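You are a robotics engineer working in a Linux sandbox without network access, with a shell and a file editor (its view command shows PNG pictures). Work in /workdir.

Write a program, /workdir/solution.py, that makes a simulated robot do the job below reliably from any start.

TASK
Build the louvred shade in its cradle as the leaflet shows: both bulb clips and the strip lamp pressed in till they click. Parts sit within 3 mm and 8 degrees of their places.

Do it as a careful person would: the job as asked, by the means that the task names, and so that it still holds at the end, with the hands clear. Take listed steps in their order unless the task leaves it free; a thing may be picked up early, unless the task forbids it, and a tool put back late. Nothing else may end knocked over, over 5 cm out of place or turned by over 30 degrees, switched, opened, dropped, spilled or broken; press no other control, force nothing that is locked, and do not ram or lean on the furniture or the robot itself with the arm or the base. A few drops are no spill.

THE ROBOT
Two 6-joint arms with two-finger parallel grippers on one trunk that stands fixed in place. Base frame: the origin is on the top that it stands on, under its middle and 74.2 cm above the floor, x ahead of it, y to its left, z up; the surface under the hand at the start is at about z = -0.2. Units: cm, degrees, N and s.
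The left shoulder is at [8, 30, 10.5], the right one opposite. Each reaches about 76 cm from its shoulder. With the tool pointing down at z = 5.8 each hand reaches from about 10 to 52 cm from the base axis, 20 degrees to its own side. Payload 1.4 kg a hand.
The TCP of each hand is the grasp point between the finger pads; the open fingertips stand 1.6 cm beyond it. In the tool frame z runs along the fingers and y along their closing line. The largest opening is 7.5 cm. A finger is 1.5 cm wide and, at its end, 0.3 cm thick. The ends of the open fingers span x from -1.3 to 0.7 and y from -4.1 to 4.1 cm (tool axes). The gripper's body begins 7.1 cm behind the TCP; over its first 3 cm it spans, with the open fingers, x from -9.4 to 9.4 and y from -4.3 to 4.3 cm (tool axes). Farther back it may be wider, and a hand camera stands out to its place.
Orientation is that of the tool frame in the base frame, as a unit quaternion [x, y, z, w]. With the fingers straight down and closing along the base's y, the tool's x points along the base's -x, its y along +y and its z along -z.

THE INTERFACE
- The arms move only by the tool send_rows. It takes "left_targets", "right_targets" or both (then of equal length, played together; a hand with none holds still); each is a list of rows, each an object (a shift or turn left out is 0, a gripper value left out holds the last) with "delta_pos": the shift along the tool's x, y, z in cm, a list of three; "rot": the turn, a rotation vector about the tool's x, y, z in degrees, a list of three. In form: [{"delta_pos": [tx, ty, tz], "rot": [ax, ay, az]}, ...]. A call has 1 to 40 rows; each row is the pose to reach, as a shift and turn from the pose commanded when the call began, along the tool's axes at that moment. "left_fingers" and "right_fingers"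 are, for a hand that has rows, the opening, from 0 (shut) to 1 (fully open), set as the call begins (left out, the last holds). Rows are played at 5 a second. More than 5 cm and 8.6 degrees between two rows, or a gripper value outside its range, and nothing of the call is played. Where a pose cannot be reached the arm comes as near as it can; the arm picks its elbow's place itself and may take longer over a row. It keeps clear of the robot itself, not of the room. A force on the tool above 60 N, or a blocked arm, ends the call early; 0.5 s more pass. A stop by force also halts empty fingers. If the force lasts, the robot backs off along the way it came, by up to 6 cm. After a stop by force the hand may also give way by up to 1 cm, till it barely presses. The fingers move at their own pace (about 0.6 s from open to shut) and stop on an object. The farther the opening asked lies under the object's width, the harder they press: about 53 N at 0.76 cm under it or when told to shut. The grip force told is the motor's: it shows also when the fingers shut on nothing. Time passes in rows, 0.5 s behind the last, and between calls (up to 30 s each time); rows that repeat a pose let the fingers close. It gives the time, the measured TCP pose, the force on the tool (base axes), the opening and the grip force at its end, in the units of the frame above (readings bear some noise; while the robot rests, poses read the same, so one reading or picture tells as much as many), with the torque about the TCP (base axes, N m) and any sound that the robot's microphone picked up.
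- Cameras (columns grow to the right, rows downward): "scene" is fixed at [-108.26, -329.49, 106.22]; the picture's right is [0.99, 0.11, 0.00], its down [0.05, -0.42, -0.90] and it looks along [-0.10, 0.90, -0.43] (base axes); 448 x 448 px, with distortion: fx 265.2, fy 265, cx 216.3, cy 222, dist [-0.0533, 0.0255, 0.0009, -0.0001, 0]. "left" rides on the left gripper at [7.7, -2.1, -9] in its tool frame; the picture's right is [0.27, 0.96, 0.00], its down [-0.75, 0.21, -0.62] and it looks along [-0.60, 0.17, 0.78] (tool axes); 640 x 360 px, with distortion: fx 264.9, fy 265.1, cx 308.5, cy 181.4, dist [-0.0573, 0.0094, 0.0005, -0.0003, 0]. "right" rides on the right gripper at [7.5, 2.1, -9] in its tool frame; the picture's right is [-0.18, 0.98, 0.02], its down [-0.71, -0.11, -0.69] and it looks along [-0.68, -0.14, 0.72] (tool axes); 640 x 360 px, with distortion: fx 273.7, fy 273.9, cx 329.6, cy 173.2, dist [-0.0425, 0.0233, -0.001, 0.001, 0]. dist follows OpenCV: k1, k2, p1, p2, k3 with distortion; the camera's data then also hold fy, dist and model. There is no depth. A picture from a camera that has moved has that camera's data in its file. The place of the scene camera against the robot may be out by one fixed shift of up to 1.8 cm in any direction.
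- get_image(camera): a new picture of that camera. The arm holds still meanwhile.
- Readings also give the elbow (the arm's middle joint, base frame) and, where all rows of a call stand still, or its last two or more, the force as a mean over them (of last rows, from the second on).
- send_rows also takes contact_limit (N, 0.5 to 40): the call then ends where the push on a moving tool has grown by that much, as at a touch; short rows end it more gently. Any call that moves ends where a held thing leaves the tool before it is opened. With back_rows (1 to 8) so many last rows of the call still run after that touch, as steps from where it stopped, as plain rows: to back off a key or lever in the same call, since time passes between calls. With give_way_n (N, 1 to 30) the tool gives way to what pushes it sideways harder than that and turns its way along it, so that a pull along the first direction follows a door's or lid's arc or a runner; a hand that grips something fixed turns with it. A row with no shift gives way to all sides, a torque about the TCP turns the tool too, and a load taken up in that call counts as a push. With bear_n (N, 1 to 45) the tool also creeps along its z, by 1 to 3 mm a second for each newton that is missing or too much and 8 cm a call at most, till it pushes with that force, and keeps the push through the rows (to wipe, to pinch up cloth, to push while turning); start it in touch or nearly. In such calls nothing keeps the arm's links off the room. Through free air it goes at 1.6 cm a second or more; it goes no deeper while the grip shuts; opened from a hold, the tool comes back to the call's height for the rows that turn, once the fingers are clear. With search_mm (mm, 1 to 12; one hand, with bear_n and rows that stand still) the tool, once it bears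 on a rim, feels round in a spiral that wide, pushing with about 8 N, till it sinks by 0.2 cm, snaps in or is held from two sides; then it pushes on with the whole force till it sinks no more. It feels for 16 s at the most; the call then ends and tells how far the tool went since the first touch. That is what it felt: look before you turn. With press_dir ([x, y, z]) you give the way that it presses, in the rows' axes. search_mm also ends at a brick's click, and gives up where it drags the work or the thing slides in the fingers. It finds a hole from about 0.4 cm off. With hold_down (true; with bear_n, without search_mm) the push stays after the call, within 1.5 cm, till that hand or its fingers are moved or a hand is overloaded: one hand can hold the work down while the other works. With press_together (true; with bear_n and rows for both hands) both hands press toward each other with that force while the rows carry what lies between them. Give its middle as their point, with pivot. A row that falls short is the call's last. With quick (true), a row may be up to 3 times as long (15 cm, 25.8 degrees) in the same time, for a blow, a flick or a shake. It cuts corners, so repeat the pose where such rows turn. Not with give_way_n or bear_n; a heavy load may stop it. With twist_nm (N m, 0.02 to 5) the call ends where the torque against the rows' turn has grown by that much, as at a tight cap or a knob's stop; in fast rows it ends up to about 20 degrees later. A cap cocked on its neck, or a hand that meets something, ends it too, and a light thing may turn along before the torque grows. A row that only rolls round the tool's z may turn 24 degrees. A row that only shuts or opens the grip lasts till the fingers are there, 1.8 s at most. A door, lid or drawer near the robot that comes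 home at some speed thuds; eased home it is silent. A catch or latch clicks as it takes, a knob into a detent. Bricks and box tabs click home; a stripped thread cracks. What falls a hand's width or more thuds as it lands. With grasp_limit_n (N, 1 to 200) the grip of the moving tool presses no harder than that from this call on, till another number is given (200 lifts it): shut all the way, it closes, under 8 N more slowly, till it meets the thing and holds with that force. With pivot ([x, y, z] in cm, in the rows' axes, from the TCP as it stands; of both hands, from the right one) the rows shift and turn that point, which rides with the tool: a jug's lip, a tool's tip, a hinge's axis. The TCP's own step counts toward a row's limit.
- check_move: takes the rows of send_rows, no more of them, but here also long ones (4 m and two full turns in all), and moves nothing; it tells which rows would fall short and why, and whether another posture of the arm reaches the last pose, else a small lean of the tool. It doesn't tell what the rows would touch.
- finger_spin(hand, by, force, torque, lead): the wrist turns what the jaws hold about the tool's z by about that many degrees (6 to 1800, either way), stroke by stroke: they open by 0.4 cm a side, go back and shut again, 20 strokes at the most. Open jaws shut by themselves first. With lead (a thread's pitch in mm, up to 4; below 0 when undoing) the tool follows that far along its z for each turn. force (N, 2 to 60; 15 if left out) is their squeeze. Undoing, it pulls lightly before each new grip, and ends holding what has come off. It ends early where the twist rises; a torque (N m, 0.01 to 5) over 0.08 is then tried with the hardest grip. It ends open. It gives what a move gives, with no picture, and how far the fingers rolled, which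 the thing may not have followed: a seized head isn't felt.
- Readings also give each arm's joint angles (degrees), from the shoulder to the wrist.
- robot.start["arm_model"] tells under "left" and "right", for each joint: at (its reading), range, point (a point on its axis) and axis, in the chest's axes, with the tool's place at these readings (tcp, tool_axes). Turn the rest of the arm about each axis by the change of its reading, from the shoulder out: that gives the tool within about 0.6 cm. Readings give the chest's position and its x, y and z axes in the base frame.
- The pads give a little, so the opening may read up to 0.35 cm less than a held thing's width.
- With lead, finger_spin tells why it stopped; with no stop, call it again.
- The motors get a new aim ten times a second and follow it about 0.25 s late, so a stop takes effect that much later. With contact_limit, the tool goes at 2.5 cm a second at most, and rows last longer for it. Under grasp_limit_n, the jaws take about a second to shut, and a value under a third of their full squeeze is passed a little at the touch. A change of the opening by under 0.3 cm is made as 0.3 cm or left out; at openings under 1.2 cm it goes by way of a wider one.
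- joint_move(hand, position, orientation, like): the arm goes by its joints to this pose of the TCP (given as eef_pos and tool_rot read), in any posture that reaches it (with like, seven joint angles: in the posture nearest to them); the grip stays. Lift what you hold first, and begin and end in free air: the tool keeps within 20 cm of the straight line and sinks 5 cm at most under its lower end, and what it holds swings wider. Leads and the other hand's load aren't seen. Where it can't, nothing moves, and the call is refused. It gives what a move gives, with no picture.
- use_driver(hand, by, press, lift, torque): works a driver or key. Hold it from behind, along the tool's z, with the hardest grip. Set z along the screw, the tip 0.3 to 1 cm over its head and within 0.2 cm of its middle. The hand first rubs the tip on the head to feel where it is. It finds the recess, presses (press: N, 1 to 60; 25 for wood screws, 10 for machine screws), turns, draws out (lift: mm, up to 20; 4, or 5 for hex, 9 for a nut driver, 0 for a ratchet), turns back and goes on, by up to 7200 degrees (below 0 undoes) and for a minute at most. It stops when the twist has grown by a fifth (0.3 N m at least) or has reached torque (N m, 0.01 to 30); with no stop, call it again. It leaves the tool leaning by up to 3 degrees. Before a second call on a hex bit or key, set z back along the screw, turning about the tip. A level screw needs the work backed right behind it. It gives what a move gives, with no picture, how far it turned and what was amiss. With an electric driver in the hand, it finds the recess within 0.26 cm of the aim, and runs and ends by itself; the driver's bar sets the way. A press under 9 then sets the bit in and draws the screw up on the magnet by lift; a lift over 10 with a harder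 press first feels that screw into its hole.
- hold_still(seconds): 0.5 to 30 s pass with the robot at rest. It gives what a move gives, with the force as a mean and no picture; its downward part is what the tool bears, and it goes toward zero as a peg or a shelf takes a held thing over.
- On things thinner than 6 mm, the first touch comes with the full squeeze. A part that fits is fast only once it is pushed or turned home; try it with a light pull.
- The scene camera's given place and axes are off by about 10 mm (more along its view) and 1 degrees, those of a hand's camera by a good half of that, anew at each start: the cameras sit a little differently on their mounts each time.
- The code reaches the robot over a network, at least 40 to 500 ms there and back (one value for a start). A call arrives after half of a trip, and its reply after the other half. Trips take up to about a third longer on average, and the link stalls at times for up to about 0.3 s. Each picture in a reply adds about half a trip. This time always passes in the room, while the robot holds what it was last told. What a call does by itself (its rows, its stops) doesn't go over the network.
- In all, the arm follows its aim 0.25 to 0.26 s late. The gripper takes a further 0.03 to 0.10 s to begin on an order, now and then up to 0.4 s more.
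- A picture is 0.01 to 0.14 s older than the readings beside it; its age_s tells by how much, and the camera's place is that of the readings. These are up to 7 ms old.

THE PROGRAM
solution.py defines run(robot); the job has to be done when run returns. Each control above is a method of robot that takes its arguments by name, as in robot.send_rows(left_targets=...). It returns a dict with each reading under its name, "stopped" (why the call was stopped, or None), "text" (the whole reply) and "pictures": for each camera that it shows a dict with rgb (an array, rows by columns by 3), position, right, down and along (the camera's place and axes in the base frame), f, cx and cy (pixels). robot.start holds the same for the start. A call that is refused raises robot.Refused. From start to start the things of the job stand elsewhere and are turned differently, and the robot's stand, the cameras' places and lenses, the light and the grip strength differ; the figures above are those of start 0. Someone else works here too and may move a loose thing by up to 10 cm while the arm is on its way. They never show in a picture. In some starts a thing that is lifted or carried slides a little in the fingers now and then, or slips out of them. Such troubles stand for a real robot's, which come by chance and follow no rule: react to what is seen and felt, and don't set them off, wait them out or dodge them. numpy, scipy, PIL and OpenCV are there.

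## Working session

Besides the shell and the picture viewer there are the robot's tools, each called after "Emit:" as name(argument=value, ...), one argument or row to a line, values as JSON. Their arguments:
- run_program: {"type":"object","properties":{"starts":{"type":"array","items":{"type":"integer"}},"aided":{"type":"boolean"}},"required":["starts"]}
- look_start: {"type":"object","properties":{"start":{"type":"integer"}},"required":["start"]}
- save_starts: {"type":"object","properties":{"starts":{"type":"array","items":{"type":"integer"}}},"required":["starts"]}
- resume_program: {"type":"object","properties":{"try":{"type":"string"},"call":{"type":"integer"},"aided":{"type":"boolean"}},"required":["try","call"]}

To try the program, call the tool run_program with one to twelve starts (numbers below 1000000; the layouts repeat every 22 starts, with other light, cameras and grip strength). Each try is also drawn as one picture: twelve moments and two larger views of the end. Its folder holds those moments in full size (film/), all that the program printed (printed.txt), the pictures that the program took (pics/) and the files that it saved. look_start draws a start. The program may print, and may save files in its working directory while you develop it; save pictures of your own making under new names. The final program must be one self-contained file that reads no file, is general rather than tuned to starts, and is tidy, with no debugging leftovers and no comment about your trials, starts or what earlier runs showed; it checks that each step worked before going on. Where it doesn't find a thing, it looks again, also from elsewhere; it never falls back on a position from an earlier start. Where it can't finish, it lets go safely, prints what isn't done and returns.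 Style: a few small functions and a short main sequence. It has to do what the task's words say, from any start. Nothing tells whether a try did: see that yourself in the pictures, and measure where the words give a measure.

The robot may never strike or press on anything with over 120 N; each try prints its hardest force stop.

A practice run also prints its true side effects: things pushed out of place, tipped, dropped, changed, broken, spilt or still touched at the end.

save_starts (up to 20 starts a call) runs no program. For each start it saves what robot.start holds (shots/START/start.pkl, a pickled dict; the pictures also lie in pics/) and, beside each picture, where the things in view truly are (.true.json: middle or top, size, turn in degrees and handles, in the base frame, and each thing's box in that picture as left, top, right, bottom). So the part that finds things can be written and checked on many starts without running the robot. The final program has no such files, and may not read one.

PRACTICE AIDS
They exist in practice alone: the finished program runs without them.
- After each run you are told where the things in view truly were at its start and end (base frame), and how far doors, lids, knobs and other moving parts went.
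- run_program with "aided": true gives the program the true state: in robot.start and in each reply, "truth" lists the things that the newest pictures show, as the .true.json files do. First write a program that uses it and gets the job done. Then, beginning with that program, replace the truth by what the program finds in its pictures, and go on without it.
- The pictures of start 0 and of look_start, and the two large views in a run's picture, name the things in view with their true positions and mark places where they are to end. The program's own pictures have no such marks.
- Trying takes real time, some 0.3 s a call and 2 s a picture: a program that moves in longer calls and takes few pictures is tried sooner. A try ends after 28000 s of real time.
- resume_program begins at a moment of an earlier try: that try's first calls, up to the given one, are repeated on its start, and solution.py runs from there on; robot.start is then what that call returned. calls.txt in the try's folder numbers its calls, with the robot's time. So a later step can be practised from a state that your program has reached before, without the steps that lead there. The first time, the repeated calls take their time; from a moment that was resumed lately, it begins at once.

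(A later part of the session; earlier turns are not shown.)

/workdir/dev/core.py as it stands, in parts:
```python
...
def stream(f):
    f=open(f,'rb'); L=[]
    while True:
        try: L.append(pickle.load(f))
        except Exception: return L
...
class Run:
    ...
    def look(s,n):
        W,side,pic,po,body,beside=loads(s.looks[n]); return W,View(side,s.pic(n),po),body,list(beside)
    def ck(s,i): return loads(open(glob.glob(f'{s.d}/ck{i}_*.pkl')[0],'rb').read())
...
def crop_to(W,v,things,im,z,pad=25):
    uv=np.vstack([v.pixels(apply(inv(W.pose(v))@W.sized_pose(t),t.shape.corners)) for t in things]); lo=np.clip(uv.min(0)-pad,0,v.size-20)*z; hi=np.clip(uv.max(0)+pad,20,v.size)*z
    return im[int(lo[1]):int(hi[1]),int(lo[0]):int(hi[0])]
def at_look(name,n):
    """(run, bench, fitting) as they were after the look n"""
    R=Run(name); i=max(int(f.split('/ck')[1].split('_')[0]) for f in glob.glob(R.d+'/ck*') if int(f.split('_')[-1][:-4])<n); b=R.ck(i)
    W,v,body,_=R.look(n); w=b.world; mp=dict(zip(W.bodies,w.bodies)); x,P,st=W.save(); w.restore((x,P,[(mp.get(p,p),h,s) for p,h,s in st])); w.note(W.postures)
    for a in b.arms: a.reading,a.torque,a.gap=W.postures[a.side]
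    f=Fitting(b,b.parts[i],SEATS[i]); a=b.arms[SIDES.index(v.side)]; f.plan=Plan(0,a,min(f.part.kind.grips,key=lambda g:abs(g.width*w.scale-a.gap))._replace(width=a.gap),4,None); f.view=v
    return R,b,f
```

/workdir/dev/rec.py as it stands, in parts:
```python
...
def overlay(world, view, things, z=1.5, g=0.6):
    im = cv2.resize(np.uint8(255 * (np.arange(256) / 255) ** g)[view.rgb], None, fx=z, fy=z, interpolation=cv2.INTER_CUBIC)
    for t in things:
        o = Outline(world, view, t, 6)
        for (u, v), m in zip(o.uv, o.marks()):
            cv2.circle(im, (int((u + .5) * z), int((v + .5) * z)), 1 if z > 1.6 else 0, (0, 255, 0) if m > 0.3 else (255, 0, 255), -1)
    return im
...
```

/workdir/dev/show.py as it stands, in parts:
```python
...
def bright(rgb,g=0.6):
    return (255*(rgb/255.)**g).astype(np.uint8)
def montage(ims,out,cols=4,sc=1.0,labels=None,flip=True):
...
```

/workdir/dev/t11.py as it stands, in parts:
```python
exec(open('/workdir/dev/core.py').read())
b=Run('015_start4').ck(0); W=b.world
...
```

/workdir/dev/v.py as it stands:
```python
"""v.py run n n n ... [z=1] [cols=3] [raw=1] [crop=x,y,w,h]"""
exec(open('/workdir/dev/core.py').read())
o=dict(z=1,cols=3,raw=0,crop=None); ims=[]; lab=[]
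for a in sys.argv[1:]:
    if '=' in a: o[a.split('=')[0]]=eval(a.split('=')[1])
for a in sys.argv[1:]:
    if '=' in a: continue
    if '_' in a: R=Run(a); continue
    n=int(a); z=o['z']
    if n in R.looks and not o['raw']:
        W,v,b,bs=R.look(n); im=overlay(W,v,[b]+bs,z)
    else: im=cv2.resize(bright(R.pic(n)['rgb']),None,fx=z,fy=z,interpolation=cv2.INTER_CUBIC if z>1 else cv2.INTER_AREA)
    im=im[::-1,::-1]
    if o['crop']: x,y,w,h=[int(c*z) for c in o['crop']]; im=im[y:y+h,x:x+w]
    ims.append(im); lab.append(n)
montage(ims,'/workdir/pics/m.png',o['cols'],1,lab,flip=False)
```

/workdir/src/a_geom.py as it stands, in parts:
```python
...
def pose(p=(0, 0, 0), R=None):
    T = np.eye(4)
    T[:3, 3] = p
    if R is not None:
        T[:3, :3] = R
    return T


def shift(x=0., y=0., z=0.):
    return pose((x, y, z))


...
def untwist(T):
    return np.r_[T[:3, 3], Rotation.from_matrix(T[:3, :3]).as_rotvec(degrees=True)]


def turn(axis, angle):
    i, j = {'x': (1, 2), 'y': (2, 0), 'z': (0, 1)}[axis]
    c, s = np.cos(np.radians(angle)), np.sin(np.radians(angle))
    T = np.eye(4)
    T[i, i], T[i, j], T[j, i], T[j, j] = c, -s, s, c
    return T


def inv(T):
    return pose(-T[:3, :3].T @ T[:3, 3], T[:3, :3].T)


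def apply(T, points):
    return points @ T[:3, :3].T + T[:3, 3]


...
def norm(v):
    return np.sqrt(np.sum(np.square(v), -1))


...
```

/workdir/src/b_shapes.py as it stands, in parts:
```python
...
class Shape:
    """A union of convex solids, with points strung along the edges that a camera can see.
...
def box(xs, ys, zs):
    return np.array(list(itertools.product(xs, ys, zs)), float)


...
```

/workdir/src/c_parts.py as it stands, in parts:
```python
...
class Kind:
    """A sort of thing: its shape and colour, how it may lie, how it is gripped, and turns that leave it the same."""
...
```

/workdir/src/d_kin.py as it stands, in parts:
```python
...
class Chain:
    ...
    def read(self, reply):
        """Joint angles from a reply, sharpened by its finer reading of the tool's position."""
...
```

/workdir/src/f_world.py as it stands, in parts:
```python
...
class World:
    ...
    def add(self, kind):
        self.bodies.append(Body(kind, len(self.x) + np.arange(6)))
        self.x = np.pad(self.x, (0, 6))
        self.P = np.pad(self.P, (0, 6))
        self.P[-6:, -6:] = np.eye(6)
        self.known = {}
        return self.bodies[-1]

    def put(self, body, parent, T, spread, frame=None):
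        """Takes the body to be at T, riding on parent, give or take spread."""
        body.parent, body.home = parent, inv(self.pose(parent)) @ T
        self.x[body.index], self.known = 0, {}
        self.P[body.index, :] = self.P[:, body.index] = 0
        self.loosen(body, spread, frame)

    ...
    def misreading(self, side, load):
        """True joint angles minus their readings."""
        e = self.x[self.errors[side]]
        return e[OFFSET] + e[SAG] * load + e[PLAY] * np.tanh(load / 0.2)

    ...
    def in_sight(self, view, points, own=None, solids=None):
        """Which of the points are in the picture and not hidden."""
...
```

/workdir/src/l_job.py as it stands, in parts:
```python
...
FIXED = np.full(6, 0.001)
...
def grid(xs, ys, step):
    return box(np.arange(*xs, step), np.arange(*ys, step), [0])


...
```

View /workdir/pics/m.png

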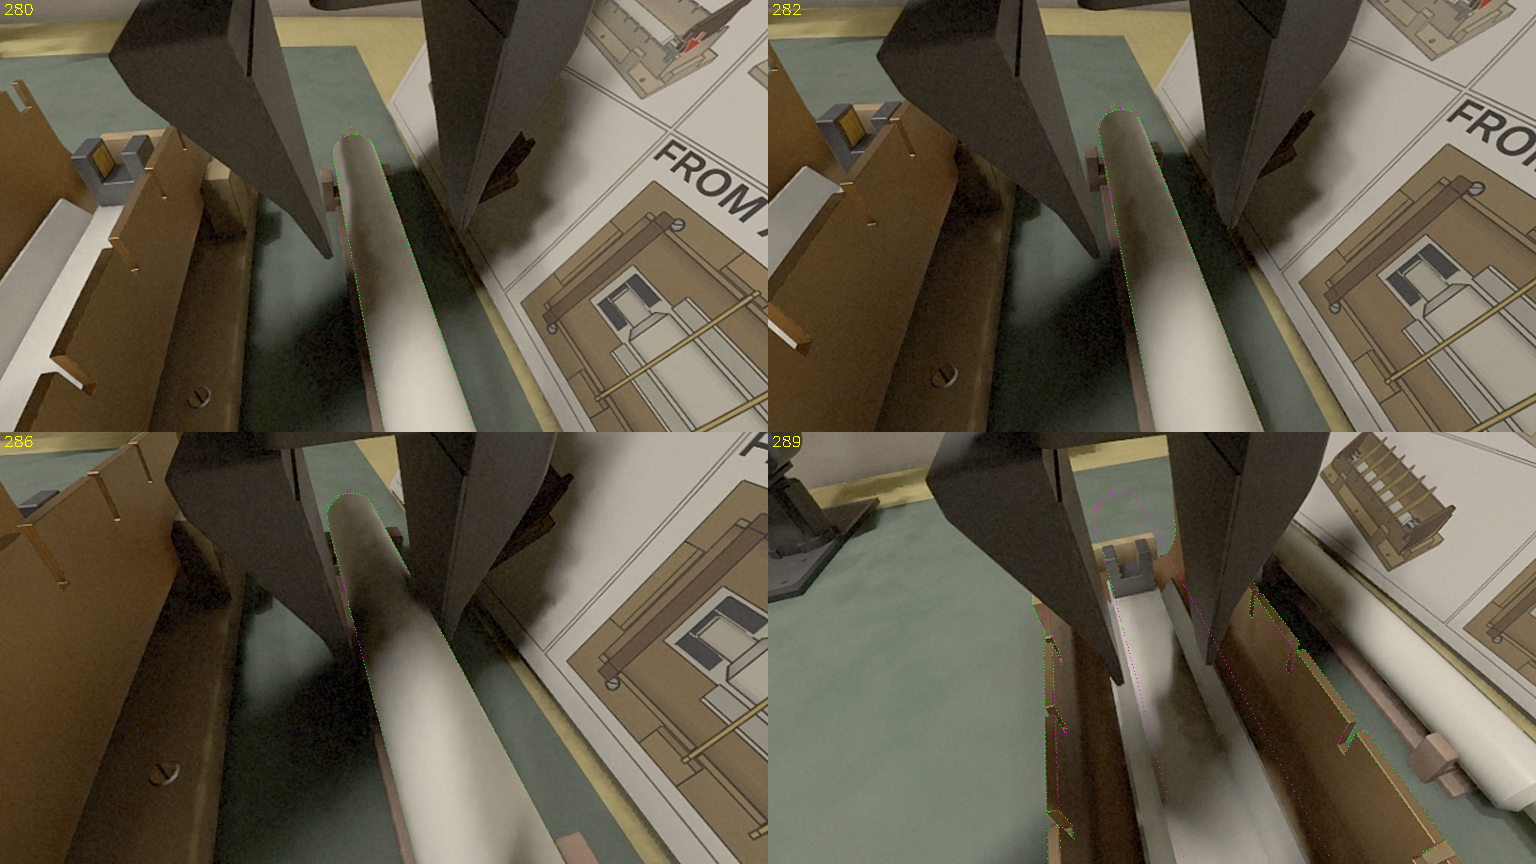

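```bash
cd /workdir && cat > dev/t12.py <<'E'
exec(open('/workdir/dev/core.py').read())
# pictures that show the empty holder
ims=[];lab=[]
HOLD=eval(sys.argv[1]) if len(sys.argv)>1 else None
for run in ('017_start5','017_start21'):
    R=Run(run); b=R.ck(4); T=b.world.pose(b.parts[4]); s=b.world.scale
    n4=int(glob.glob(R.d+'/ck4_*')[0].split('_')[-1][:-4]); ns=sorted(n for n in R.looks if n>n4)
    W,v,body,_=R.look(ns[1]); T=W.pose(body); d=T[:3,0]; H=shift(*T[:2,3],T[2,3]-2.15*s)@turn('z',np.degrees(np.arctan2(d[1],d[0]))); print(untwist(inv(W.pose(W.bodies[1]))@H))
    c=[]
    for n in ns[2:]:
        W,v,body,_=R.look(n); p=apply(H,grid((-8,9),(-1,2),1)+[0,0,.5]); c.append((W.in_sight(v,p).mean()/norm(W.pose(v)[:3,3]-H[:3,3])**2,n))
    for _,n in sorted(c)[::-1][:6:2]:
        W,v,body,_=R.look(n); z=2.5; im=cv2.resize(bright(v.rgb),None,fx=z,fy=z,interpolation=cv2.INTER_CUBIC)
        o=W.add(Kind('h',Shape(HOLD or [box((-8,8),(-1.5,1.5),(0,.5))]))); W.put(o,None,H,FIXED)
        if HOLD: im=overlay(W,v,[o],z)
        im=crop_to(W,v,[o],im,z); k=min(510/im.shape[1],450/im.shape[0]); im=cv2.resize(im,None,fx=k,fy=k,interpolation=cv2.INTER_AREA); can=np.zeros((450,510,3),np.uint8); can[:im.shape[0],:im.shape[1]]=im[:450,:510]; ims.append(can[::-1,::-1]); lab.append(n)
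montage(ims,'/workdir/pics/m.png',3,1,lab,flip=False)
E
python dev/t12.py "[box((-8,8),(-1.5,1.5),(0,.9)),*mirrored('xy',box((5.5,6.5),(1.3,2),(0,1.8)))]"
```

```text
[  3.01 -11.69  -0.03   0.01  -0.01  -0.13]
[  3.04 -11.48  -0.13  -0.01  -0.   179.91]
```

View /workdir/pics/m.png

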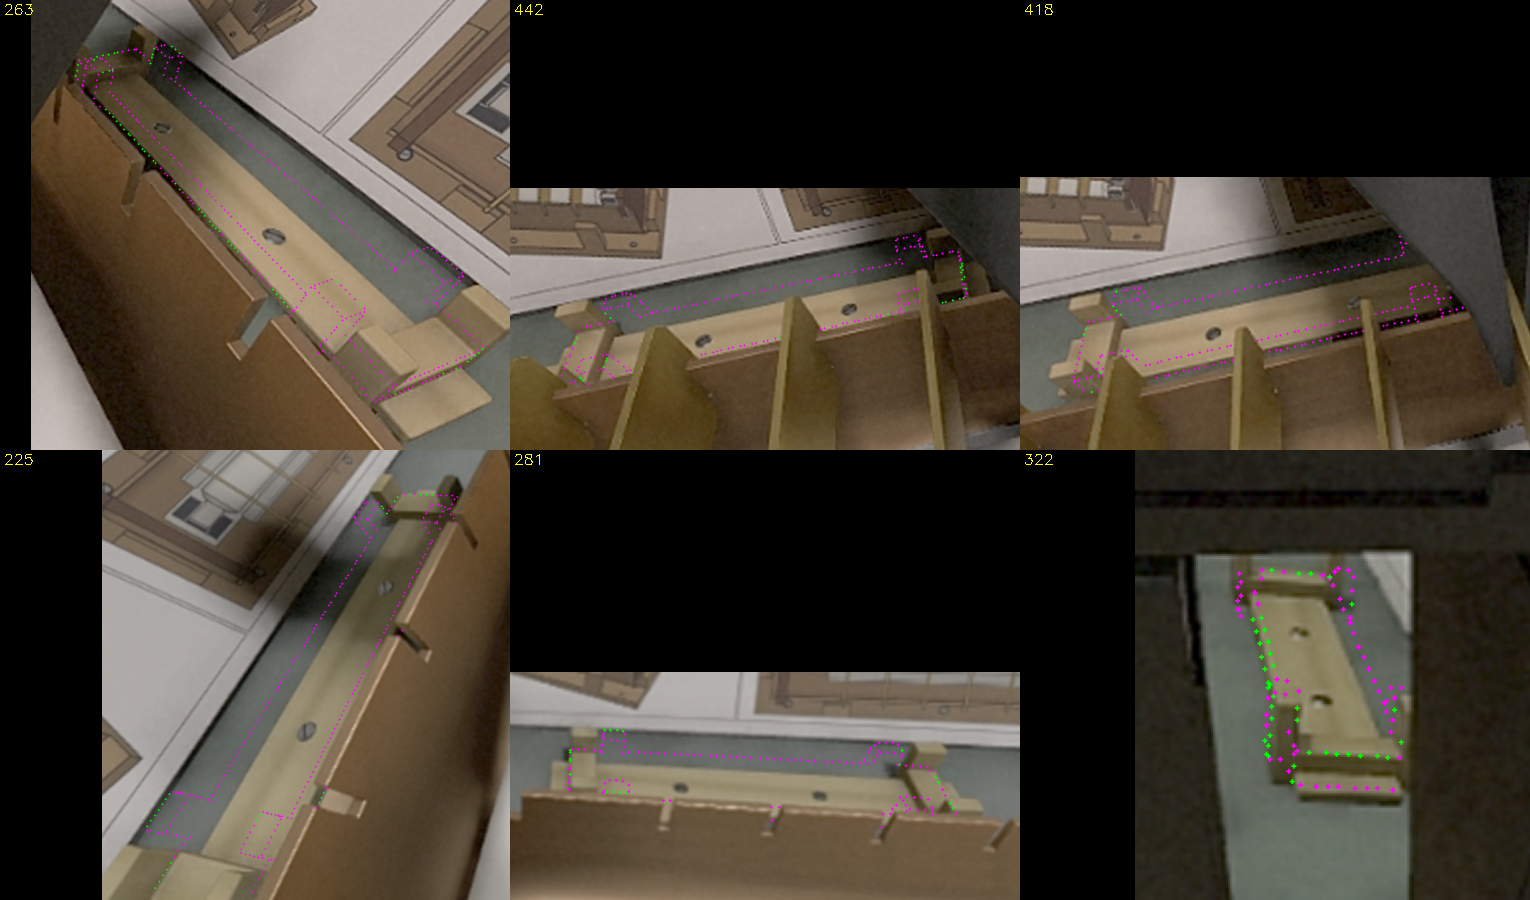

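```bash
cd /workdir && for s in 4 5 6 8 14 21; do echo "-- $s"; grep " grip " runs/017_start$s/log.txt | awk '{gsub(/[][]/,""); printf "%s(%s %s %s|%s/%s) ", $1,$3,$4,$5,$9,$10}' | sed 's/0\././g'; echo; done; cat dev/t8.py; python dev/t8.py 017_start8 279 283
```

```text
-- 4
75(.13 .02 .14|2.51/2.61) 105(-.04 -.05 -.11|2.51/2.61) 121(.04 .02 -.13|.31/.31) 143(.04 .02 .01|5.02/5.20) 167(-.35 .24 .10|2.85/2.88) 183(.02 .06 -.04|2.88/2.88) 227(.14 .00 -.14|2.94/3.00) 243(-.09 .19 .09|2.88/2.88) 260(-.02 .03 -.12|2.88/2.88) 286(-.03 .12 -.09|2.51/2.61) 310(-.01 -.02 .38|.78/.81) 341(.08 -.03 .12|.78/.81) 381(-.08 .01 .01|.12/.21) 
-- 5
75(-.07 -.08 .05|.30/.31) 101(-.03 .04 -.06|4.89/5.08) 124(-.04 .10 .11|2.78/2.82) 141(-.31 .29 .10|2.81/2.82) 175(-.04 .05 -.01|2.78/2.82) 209(.10 -.03 -.17|2.78/2.82) 226(-.07 .04 .03|2.78/2.82) 256(-.01 .11 .09|2.46/2.55) 279(-.05 .07 .07|.73/.80) 300(.06 -.09 -.09|.73/.80) 326(.05 .10 -.04|.11/.20) 350(.04 .10 .03|.11/.20) 370(-.03 .09 -.01|.11/.20) 394(-.11 .08 .03|.11/.20) 414(-.03 .06 -.03|.11/.20) 435(-.00 .06 .02|.11/.20) 
-- 6
72(.04 -.11 -.01|.31/.32) 112(.01 .14 -.08|5.20/5.38) 172(.30 -.04 -.14|2.96/2.98) 188(.06 .02 -.11|2.96/2.98) 205(.13 -.03 -.02|2.96/2.98) 233(.27 .15 -.53|3.07/3.10) 249(-.19 .12 .01|2.96/2.98) 265(.11 .06 -.00|2.96/2.98) 296(.00 -.15 .21|2.60/2.70) 325(-.00 -.09 -.09|.78/.84) 351(-.03 .08 .04|.78/.84) 382(.10 .15 .04|.13/.22) 412(-.14 .09 -.10|.13/.22) 435(.01 .01 -.07|.13/.22) 457(-.07 .06 -.20|.13/.22) 482(-.04 .10 -.15|.13/.22) 602(.02 .05 -.17|.13/.22) 
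-- 8
74(-.15 .17 .10|4.90/5.09) 92(-.13 -.03 -.13|.29/.31) 116(.03 -.03 .07|4.90/5.08) 150(.09 .01 -.07|2.78/2.82) 167(.02 -.06 -.12|2.78/2.82) 183(.35 -.03 -.10|2.78/2.82) 224(.25 .04 -.49|2.86/2.93) 240(-.28 .22 .10|2.77/2.82) 256(-.11 .00 -.05|2.78/2.82) 284(.23 .49 .54|2.75/2.55) 
-- 14
96(-.06 .01 -.01|5.03/5.20) 112(-.01 -.01 -.07|.30/.31) 133(-.01 -.06 .01|5.04/5.20) 159(.17 .10 -.47|2.86/2.88) 175(-.08 .03 -.10|2.86/2.88) 205(.16 -.18 -.10|2.86/2.88) 221(-.04 -.02 .00|2.86/2.88) 247(.02 -.09 -.15|2.51/2.61) 286(.15 -.04 -.03|.74/.81) 305(-.15 -.03 -.12|.74/.81) 340(-.06 .07 .07|.12/.21) 363(.09 .03 -.11|.12/.21) 392(-.07 .06 .11|.12/.21) 416(-.11 -.05 -.07|.12/.21) 440(-.04 .03 -.16|.12/.21) 461(-.09 -.10 -.19|.12/.21) 
-- 21
74(.14 -.00 .19|.32/.32) 95(.04 .07 .05|5.12/5.33) 119(-.06 -.12 .03|2.92/2.95) 135(-.11 .07 .02|2.92/2.95) 167(-.03 .15 -.02|2.92/2.95) 183(-.01 -.03 .12|2.92/2.95) 218(-.05 .10 .09|2.56/2.68) 245(.09 .00 .09|.76/.83) 277(.03 .05 -.06|.76/.83) 298(-.06 .02 .08|.12/.21) 324(-.06 -.04 -.01|.12/.21) 350(-.04 -.01 -.02|.12/.21) 391(-.06 .02 .06|.12/.21) 422(.02 -.09 .03|.12/.21) 448(.15 -.02 .11|.12/.21) 
exec(open('/workdir/dev/core.py').read())
for c in stream(f'runs/{sys.argv[1]}/ctl.pkl'):
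    if int(sys.argv[2])<=c['n']<=int(sys.argv[3]): print(c['n'],'daim',c['aims'][-1]-c['a0'],'dr',c['r']-c['r0'],'lead',c['aims'][-1]-c['r'])
print(c['bias'])
279 daim [  6.71  42.58 -63.66  13.7   -4.45   5.61] dr [  5.89  40.01 -63.89  13.7   -3.7    4.3 ] lead [ 0.39  1.18 -1.09  0.88 -0.74  0.58]
281 daim [  0.35  -8.16  14.62 -10.67   2.17  -0.42] dr [ 0.13 -5.09 13.3  -9.5   0.59 -0.1 ] lead [ 0.61 -1.88  0.23 -0.29  0.83  0.26]
283 daim [ 0.28  2.63  6.36 -5.9   0.62  0.61] dr [ 0.47 -0.62  7.09 -6.3   0.71  0.4 ] lead [ 0.43  1.36 -0.51  0.11  0.74  0.47]
[ 0.5   0.36  0.35  0.56  0.83  0.77  0.53 -0.21  0.1  -0.14  0.37  0.48  0.16 -0.06  3.89]
```

```bash
cd /workdir && cat > dev/t11.py <<'E'
exec(open('/workdir/dev/core.py').read())
for c in stream(f'runs/017_start8/ctl.pkl'):
    if 279<=c['n']<=283: print(c['n'],'r0',c['r0'],'r',c['r']); print(c['aims'][-9:] if c['n']>279 else c['aims'][-1]); print(c['bias'], c['w'])
R,b,f=at_look('017_start8',282); print(b.world.misreading('right',0))
E
python dev/t11.py
```

```text
279 r0 [ 29.89  21.4   90.4   66.6    1.   -56.8 ] r [ 35.78  61.41  26.5   80.3   -2.69 -52.5 ]
[ 36.18  62.59  25.41  81.18  -3.44 -51.92]
[ 0.4   0.3   0.43  0.48  0.76  0.67 -0.01  0.04  0.02 -0.08  0.02 -0.04  0.16 -0.05  0.  ] [ 0.   12.51  5.15  0.32  0.02  0.  ]
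281 r0 [ 35.78  61.41  26.5   80.3   -2.69 -52.5 ] r [ 35.91  56.32  39.81  70.8   -2.11 -52.6 ]
[[ 36.17  58.99  27.43  79.27  -1.57 -52.49]
 [ 36.35  56.19  34.79  74.36  -1.42 -52.48]
 [ 36.48  54.85  38.75  71.48  -1.31 -52.38]
 [ 36.53  54.43  40.03  70.5   -1.27 -52.34]
 [ 36.53  54.43  40.03  70.5   -1.27 -52.34]
 [ 36.53  54.43  40.03  70.5   -1.27 -52.34]]
[ 0.4   0.3   0.42  0.5   0.76  0.66 -0.01  0.03  0.04 -0.04  0.03 -0.05  0.16 -0.06  0.  ] [ 0.   12.31  5.33  0.36  0.02 -0.  ]
283 r0 [ 35.91  56.32  39.81  70.8   -2.11 -52.6 ] r [ 36.38  55.7   46.9   64.49  -1.39 -52.2 ]
[[ 36.33  54.18  40.67  69.88  -1.3  -51.96]
 [ 36.63  53.44  42.95  68.16  -0.85 -51.84]
 [ 36.75  53.16  43.84  67.48  -0.66 -51.79]
 [ 36.78  56.87  45.18  66.01  -0.65 -51.76]
 [ 36.8   57.    46.08  64.98  -0.65 -51.74]
 [ 36.81  57.06  46.39  64.61  -0.65 -51.73]
 [ 36.81  57.06  46.39  64.61  -0.65 -51.73]
 [ 36.81  57.06  46.39  64.61  -0.65 -51.73]]
[ 0.41  0.29  0.43  0.49  0.76  0.66  0.01  0.05  0.01 -0.02  0.04 -0.05  0.16 -0.05  0.  ] [ 0.   12.3   5.37  0.35  0.01  0.  ]
[-0.41  0.8  -0.02 -0.36 -1.75 -2.19]
```

```bash
cd /workdir && dev/l 017_start4 375 470 "view" 42; echo; dev/l 017_start6 476 600 "view|in hand" 32
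```

```text
375 check cheek 1 [.41 .07] [.41 .39] .46 T(.12 -.32 .10 y0 t0)
375 === 7 louvre cpu 54
375 plan 0 right 19.20 2.21 [39.02 -12.66 5.20 .2 .4 94.2] cpu 54
377 seen [.03 0 -.01 1.2 .2 .4]
381 grip [-.08 .01 .01 0 -.1 0] .12 .21
382 load .73
383 in hand = 
385 in hand [.14 0 -.43 2.3 3.8 .4] [.06 .23 4.83 3.4 2.4 -.1]
388 in hand = [0 .22 1.82 .5 .3 .2]
400 lined 11 [.07 -.28 0 -1.3 -.7 0] 1.70
401 peck [-.12 .27 .81 1.7 .9 0] T(.04 .14 .25 y1 t3)
402 down [-.08 .67 .75 .4 -.5 .1] T(-.03 .44 .05 y1 t5)
405 in hand = [-.06 -.02 1.82 .1 .1 -.4]
417 lined 11 [.07 0 0 -1.6 .9 .1] 1.88
418 peck [.01 .26 .72 2.7 -.8 -.3] T(.04 .14 .14 y1 t4)
419 down [-.06 .63 .74 .7 -.8 -.2] T(-.04 .34 .04 y1 t5)
422 in hand = [-.08 -.08 1.77 -.1 -.1 -.1]
428 lined 6 [0 0 0 -.9 .5 -.2] 1.78
429 peck [-.13 .10 .86 1.8 -.4 .8] T(-.07 -.05 .24 y0 t4)
432 in hand = [-.11 -.12 1.95 -.2 -.1 -.3]
444 lined 11 [.15 0 0 -.2 -.2 0] 1.91
445 peck [-.06 -.26 .90 1.0 0 -1.2] T(-.11 -.54 .34 y-1 t4)
448 in hand = [-.11 -.08 1.80 .1 0 0]
452 lined 4 [0 -.07 0 -.8 -.3 -.2] 1.78
453 peck [-.13 -.12 .89 1.2 .4 .1] T(-.09 -.24 .34 y0 t4)
456 in hand = [-.07 .01 1.92 -.1 .1 0]
462 lined 6 [.01 -.09 0 -2.2 1.0 0] 2.00
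463 peck [.03 .38 1.61 1.6 -1.1 1.2] T(.15 .25 1.04 y3 t5)
466 in hand = [.04 .24 1.74 .6 .2 .8]

476 check louvre 1 [.53 .18] [.55 1.13] .44 T(-.02 .10 -.04 y0 t5)
476 === 11 louvre cpu 56
476 plan 0 right 15.11 2.22 [35.55 -6.22 5.55 -1.1 -1.4 95.8] cpu 56
478 seen [.06 -.38 .11 -2.9 1.5 -.2]
482 grip [-.04 .10 -.15 -.5 -.2 -.1] .13 .22
483 load .33
493 lined 4 [.01 0 0 .7 .3 0] 1.78
494 peck [-.05 -.22 .52 -1.8 -.9 .2] T(.04 .09 .07 y0 t1)
495 down [-.10 -.37 .66 .2 .5 .2] T(.13 -.02 .17 y0 t3)
500 lined 2 [-.02 -.04 0 .7 .7 .1] 1.97
501 peck [0 -.10 .49 -2.2 -1.0 -.4] T(.04 .09 -.03 y0 t0)
502 down [-.08 -.33 .60 .1 .5 -.3] T(.13 -.02 .17 y0 t3)
508 lined 3 [.02 -.04 0 1.0 .4 -.2] 2.06
509 peck [-.10 -.35 1.74 -1.6 .1 1.1] T(.13 -.03 1.27 y1 t1)
516 lined 4 [0 -.06 0 1.1 .8 0] 1.95
517 peck [.17 -.33 1.76 -1.3 -.6 -1.2] T(.22 -.13 1.26 y-1 t1)
525 lined 5 [0 -.02 0 1.1 .5 0] 1.92
526 peck [.05 -.22 .53 -2.5 -.7 0] T(.04 .08 .06 y0 t0)
527 down [-.07 -.37 .60 -.1 .8 -.4] T(.13 -.02 .06 y0 t3)
540 lined 10 [.02 -.01 0 .4 -.5 -.2] 2.00
541 peck [-.13 .06 .64 -1.9 .6 .8] T(-.05 .19 .16 y1 t1)
542 down [-.21 -.14 .63 -.2 1.1 .3] T(.03 -.02 .16 y0 t3)
548 lined 3 [-.02 .03 0 .6 .5 -.1] 1.99
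549 peck [.14 -.18 1.71 -.9 -.2 -1.4] T(.23 -.04 1.36 y-1 t1)
554 lined 2 [-.01 -.06 0 1.5 -.3 -.1] 1.97
555 peck [-.17 -.23 1.53 -1.3 .6 1.4] T(-.05 .08 1.15 y2 t2)
562 lined 4 [.03 -.01 0 1.2 .8 0] 2.09
563 peck [.08 -.22 1.65 -1.1 -.5 -.4] T(.25 .05 1.35 y0 t1)
578 lined 11 [-.09 .42 0 .8 1.2 0] 1.84
579 peck [.11 -.10 1.72 -.4 -1.1 -.8] T(.16 .16 1.35 y-1 t2)
580 TROUBLE it does not go in
590 lined 5 [.02 .05 0 1.2 -.1 -.1] 1.94
```

```bash
cd /workdir && for s in 4 5 6 14 21; do echo "-- $s"; awk '/===/{printf "\n%s: ", $4; k=0} / (peck|down) /{gsub(/[][]|T\(|\)/,""); if(k++<4) printf "%s%s y%s/%s z%s/%s  ", $1,substr($2,1,1),$4,$10,$5,$11} / check /{gsub(/[][]|T\(|\)/,""); if(c!=$1) printf "| %s %s %s %s T %s %s %s %s", $5,$6,$7,$8,$10,$11,$12,$14; c=$1}' runs/017_start$s/log.txt | sed 's/0\././g' | tail -n +6 | cut -c1-200; echo; done
```

```text
-- 4
lamp: 295p y-.01/.00 z.78/.76  296d y-.07/-.00 z.10/.06  | .63 .10 .65 .17 T -.00 -.00 .16 t48
cheek: 330p y.76/-.02 z.66/.22  331d y.70/.27 z.57/.12  | .35 .10 .44 1.24 T -.03 .17 .12 t0
cheek: 361p y-.10/-.29 z1.81/1.42  370p y.39/-.31 z.75/.40  371d y.23/-.32 z.47/.10  | .41 .07 .41 .39 T .12 -.32 .10 t0
louvre: 401p y.27/.14 z.81/.25  402d y.67/.44 z.75/.05  418p y.26/.14 z.72/.14  419d y.63/.34 z.74/.04  

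-- 5
lamp: 266p y-.09/-.12 z.75/.75  267d y-.02/-.01 z.13/.15  | .50 .09 .49 .31 T -.00 -.00 .15 t8
cheek: 289p y-.28/-.09 z.58/.65  290d y-.08/-.09 z.06/.15  | .52 .12 .50 .40 T .05 -.09 .15 t0
cheek: 315p y-.12/.08 z.55/.48  316d y-.05/-.02 z.13/-.02  | .42 .02 .33 1.48 T .06 .08 .08 t0
louvre: 339p y.02/.17 z.65/.61  340d y-.05/.07 z.10/.11  | .51 .17 .54 .56 T -.06 .07 .11 t3
louvre: 359p y-.06/.04 z.56/.63  360d y-.07/-.05 z-.01/.13  | .41 .10 .50 1.03 T .00 -.05 .13 t0
louvre: 383p y-.13/.08 z.49/.51  384d y-.10/-.02 z.08/.11  | .55 .03 .14 1.43 T -.07 -.02 .11 t0
louvre: 403p y-.13/.04 z.68/.71  404d y-.03/.04 z.06/.11  | .55 .03 .17 .35 T -.03 .04 .11 t0
louvre: 424p y-.09/-.01 z.44/.40  425d y-.10/-.01 z.10/.10  | .53 .07 .52 .45 T .02 -.01 .10 t0
louvre: 451p y-.08/.03 z.63/.30  452d y-.20/-.07 z.44/.10  | .47 .17 .46 .44 T -.03 -.08 .10 t3| .55 .10 .55 .11 T T37.9, -1.5, 3.9 0

-- 6
lamp: 308p y-.01/-.00 z.96/.88  309d y-.05/.08 z.13/.08  | .68 .17 .68 .33 T .00 .00 .08 t3
cheek: 340p y.05/-.14 z.76/.93  341d y-.07/-.14 z-.01/.03  | .50 .07 .29 4.36 T -.03 -.14 -.07 t0
cheek: 371p y-.32/.34 z.67/.71  372d y-.28/.15 z.28/.31  | .38 .32 .41 .75 T .02 .15 .21 t0
louvre: 392p y.14/-.15 z1.42/1.34  401p y.23/.13 z.45/.45  402d y-.20/-.28 z-.01/-.05  | .48 .36 .50 1.22 T -.02 -.17 -.05 t0
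louvre: 424p y-.04/-.18 z.42/.35  425d y.09/-.09 z.12/.05  | .43 .47 .38 .57 T .05 -.09 -.05 t0
louvre: 446p y-.17/-.04 z.53/.15  447d y-.39/-.14 z.47/.05  | .47 .15 .46 .99 T .01 -.04 -.05 t5
louvre: 471p y-.15/-.08 z.60/.66  472d y-.09/-.00 z.12/.16  | .53 .18 .55 1.13 T -.02 .10 -.04 t5
louvre: 494p y-.22/.09 z.52/.07  495d y-.37/-.02 z.66/.17  501p y-.10/.09 z.49/-.03  502d y-.33/-.02 z.60/.17  | .33 .23 .36 1.07 T .07 .28 -.06 t0
louvre: 615p y-.09/.29 z.44/.12  616d y-.23/.09 z.29/-.08  | .41 .24 .46 1.14 T .03 .29 -.08 t0| .49 .11 .49 .13 T T36.6, -.1, 4.0 0

-- 14
lamp: 257p y.04/.08 z.96/1.06  258d y.08/.08 z.21/.26  272p y.13/.10 z.71/.66  273d y.11/.10 z.18/.16  | .48 .09 .49 .26 T -.00 -.00 .16 t6
cheek: 294p y.17/.15 z.47/.48  295d y.07/.15 z.06/.08  | .44 .10 .32 2.58 T -.06 .15 .08 t0
cheek: 313p y.02/.08 z.83/.95  329p y.12/-.00 z.61/.75  330d y.08/-.01 z.18/.25  | .40 .06 .41 .25 T .06 -.11 .15 t0
louvre: 352p y.08/-.09 z.54/.43  353d y.05/.01 z.21/.03  | .48 .15 .43 .96 T -.08 .01 .03 t4
louvre: 381p y.14/.09 z.63/.65  382d y.52/.49 z.49/.54  | .44 .14 .49 .86 T -.04 .49 .34 t4
louvre: 405p y.10/-.13 z.41/.25  406d y.06/-.03 z.21/.05  | .48 .08 .37 .37 T -.02 -.03 .05 t0
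louvre: 429p y.11/-.06 z.57/.45  430d y.02/-.06 z.21/.05  | .49 .06 .50 .34 T -.06 -.06 .05 t0
louvre: 450p y.12/-.09 z.48/.33  451d y.04/-.19 z.21/.03  | .49 .07 .12 1.06 T .03 -.19 .03 t0
louvre: 474p y.10/-.10 z.41/.32  475d y.12/-.10 z.18/.02  | .51 .06 .40 .61 T -.01 -.10 .02 t0| .46 .14 .46 .15 T T4.9, 33.2, 3.2 0

-- 21
lamp: 228p y.10/.07 z.94/.97  229d y.07/.14 z.19/.17  | .50 .18 .54 .59 T -.00 -.00 .17 t4
cheek: 265p y-.08/.33 z.66/.56  266d y-.27/.33 z.24/.16  | .57 .05 .32 .92 T .03 .26 .06 t0
cheek: 286p y.22/-.25 z.46/.27  287d y-.05/-.39 z.24/.07  | .50 .06 .45 1.14 T -.03 -.18 .07 t0
louvre: 313p y.09/.27 z.41/.27  314d y.07/.20 z.15/.07  | .38 .05 .18 .96 T -.07 .27 -.03 t0
louvre: 338p y-.07/.21 z.39/.37  339d y-.05/.28 z.13/-.03  | .50 .07 .46 .25 T -.10 .28 -.03 t0
louvre: 370p y.08/.02 z.57/.18  371d y.19/.16 z.44/.08  | .14 .12 .27 1.01 T .02 .16 -.02 t0| .55 .13 .56 .14 T .02 .16 -.02 t0
louvre: 411p y.12/-.05 z.72/.58  412d y.19/.02 z.23/.08  | .46 .05 .49 .75 T -.01 .02 -.02 t0
louvre: 437p y.17/-.06 z.49/.38  438d y.11/-.06 z.26/.08  | .50 .02 .51 .25 T .03 -.06 -.02 t0
louvre: 458p y.09/-.32 z.79/.77  459d y.16/-.11 z.09/.07  | .51 .04 .50 .22 T .07 -.11 -.03 t0| .55 .11 .55 .17 T T38.0, 8.7, 3.4 0
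```

```bash
cd /workdir; ls runs/017_start5 | tr '\n' ' '; for s in 4 5 6 21; do echo "-- $s"; awk '/=== 5/{on=1} on&&/===/{printf "\n%s %s: ",$1,$4;k=0} on&&/ seen /{printf "seen%s %s %s %s %s ",$3,$4,$5,$6,$7} on&&/in hand/{if($4!~/^\[-?0.00/||$6!~/^-?0.00/) if(k++<3) printf "| %s%s %s %s %s %s %s ",$1,$4,$5,$6,$7,$8,$9}' runs/017_start$s/log.txt | sed 's/0\././g'; echo; done
```

```text
calls.txt ck0_68.pkl ck10_388.pkl ck11_408.pkl ck12_429.pkl ck1_94.pkl ck2_118.pkl ck3_202.pkl ck4_250.pkl ck5_273.pkl ck6_294.pkl ck7_320.pkl ck8_344.pkl ck9_364.pkl ctl.pkl film film.png log.pkl log.txt looks.pkl pics printed.txt solution.py survey.pkl -- 4

303 cheek: seen[.12 .01 -.09 .4 .2 | 312[-.21 .01 -.12 .6 2.0 .0] | 314[.22 -.01 .37 -.8 -5.1 -.2] | 317[.35 .01 -.53 .1 3.8 1.2] 
335 cheek: seen[-.08 .08 -.02 .2 -.6 | 343[.00 .02 .01 -.0 .6 -.3] | 345[.01 -.09 .05 .6 -1.0 1.1] | 348[.08 .13 -.59 -.2 -3.1 -.6] 
375 louvre: seen[.03 .00 -.01 1.2 .2 | 385[.14 -.00 -.43 2.3 3.8 .4] | 906[-.09 .01 -.12 -.0 -1.4 .1] | 918[.10 -.00 -.01 -.2 -.8 -.0] 
-- 5

273 cheek: seen[-.09 -.05 .06 .2 .5 | 281[-.02 -.00 -.01 .3 -.5 -.2] 
294 cheek: seen[.11 .05 .01 .1 -.5 | 302[-.02 -.02 .00 -.2 .3 -.2] | 304[.01 .01 -.01 .1 .2 .1] 
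320 louvre: seen[-.12 .19 .03 5.9 .3 | 328[.02 -.02 .01 .1 .4 .0] 
344 louvre: seen[.08 -.09 .01 -3.3 .2 | 352[.02 -.02 .01 .1 -.1 .0] 
364 louvre: seen[-.04 .14 .02 5.5 .2 | 372[-.03 -.02 -.02 -.1 -.4 -.1] 
388 louvre: seen[-.01 -.16 .01 -3.2 -.1 | 396[-.02 -.02 -.01 -.1 -.0 -.2] 
408 louvre: seen[-.03 .16 .01 4.8 .0 | 416[.02 -.02 .01 -.1 -.7 -.1] 
429 louvre: seen[-.03 -.11 .01 -3.2 -.2 | 437[.10 .02 .05 .2 -2.0 -.1] 
-- 6

318 cheek: seen[-.11 .05 .08 .2 .2 | 327[.02 -.02 .00 .0 -.5 -.1] 
345 cheek: seen[.01 -.09 -.01 -1.7 .7 | 353[-.12 -.06 -.07 -.5 1.6 -.4] | 355[.01 .02 -.02 -.1 .2 .0] 
376 louvre: seen[-.31 -.19 .13 -3.2 2.4 | 384[-.00 -.03 -.01 .3 -1.3 .2] 
406 louvre: seen[-.15 .08 .02 6.6 .6 | 414[.12 -.01 .06 -.0 -.5 -.4] | 419[.05 -.01 .01 .3 -1.5 .1] 
429 louvre: seen[-.05 .49 -.04 3.7 1.3 | 437[-.03 .04 -.02 .5 -.0 .0] 
451 louvre: seen[.01 -.41 .10 -3.2 1.0 | 459[.03 -.03 .02 .2 .2 .0] 
476 louvre: seen[.06 -.38 .11 -2.9 1.5 | 486[.05 .03 -.30 .5 .8 .2] 
596 louvre: seen[.01 -.18 .03 -3.1 .8 | 609[.04 .01 .02 .4 -.4 -.2] 
-- 21

238 cheek: seen[.05 .00 -.01 -.0 -.3 | 247[-.00 -.03 .01 -.3 .5 .1] | 249[.12 .02 .49 .3 -.3 .0] 
270 cheek: seen[-.06 .02 .04 .4 .1 | 279[.61 .01 .67 .5 -13.3 -.1] | 281[-.15 -.00 .58 -.2 9.6 .0] 
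291 louvre: seen[-.05 .12 .02 4.8 .3 | 300[-.03 .00 -.02 .4 -.2 -.1] 
318 louvre: seen[-.11 .16 .02 4.7 .1 | 326[-.00 -.02 -.01 .1 -.3 -.1] 
343 louvre: seen[.05 .12 -.00 3.2 -.2 | 352[-.02 .01 -.01 -.2 .6 .1] | 354[.13 -.07 .07 -.1 -2.5 .3] 
384 louvre: seen[-.04 -.26 .02 -7.1 .2 
416 louvre: seen[-.04 .06 -.00 3.1 -.2 | 424[.01 .00 .01 -.2 1.0 -.0] | 426[-.07 .01 -.05 .5 -.6 .1] 
442 louvre: seen[-.29 -.20 .15 -2.6 1.1 | 450[.51 .02 .67 -.2 .3 -.0] 
```

```bash
cd /workdir && python dev/v.py 017_start4 383 385 348 017_start6 480 484 486 z=2.2 crop=170,0,232,280 cols=3; grep -E "^(383|385|348) +view" runs/017_start4/log.txt; grep -E "^(478|480|484|486) +view" runs/017_start6/log.txt
```

```text
348   view cheek [0.29 0.30 0.31] [0.35 0.49]
383   view louvre [0.52 0.49 0.43] []
385   view louvre [0.36 0.42 0.43] [0.23 0.52]
478   view louvre [0.19 0.13 0.36] []
480   view louvre [0.46 0.42 0.38] []
484   view louvre [0.53 0.53 0.48] []
486   view louvre [0.42 0.41 0.42] [0.33 0.42]
```

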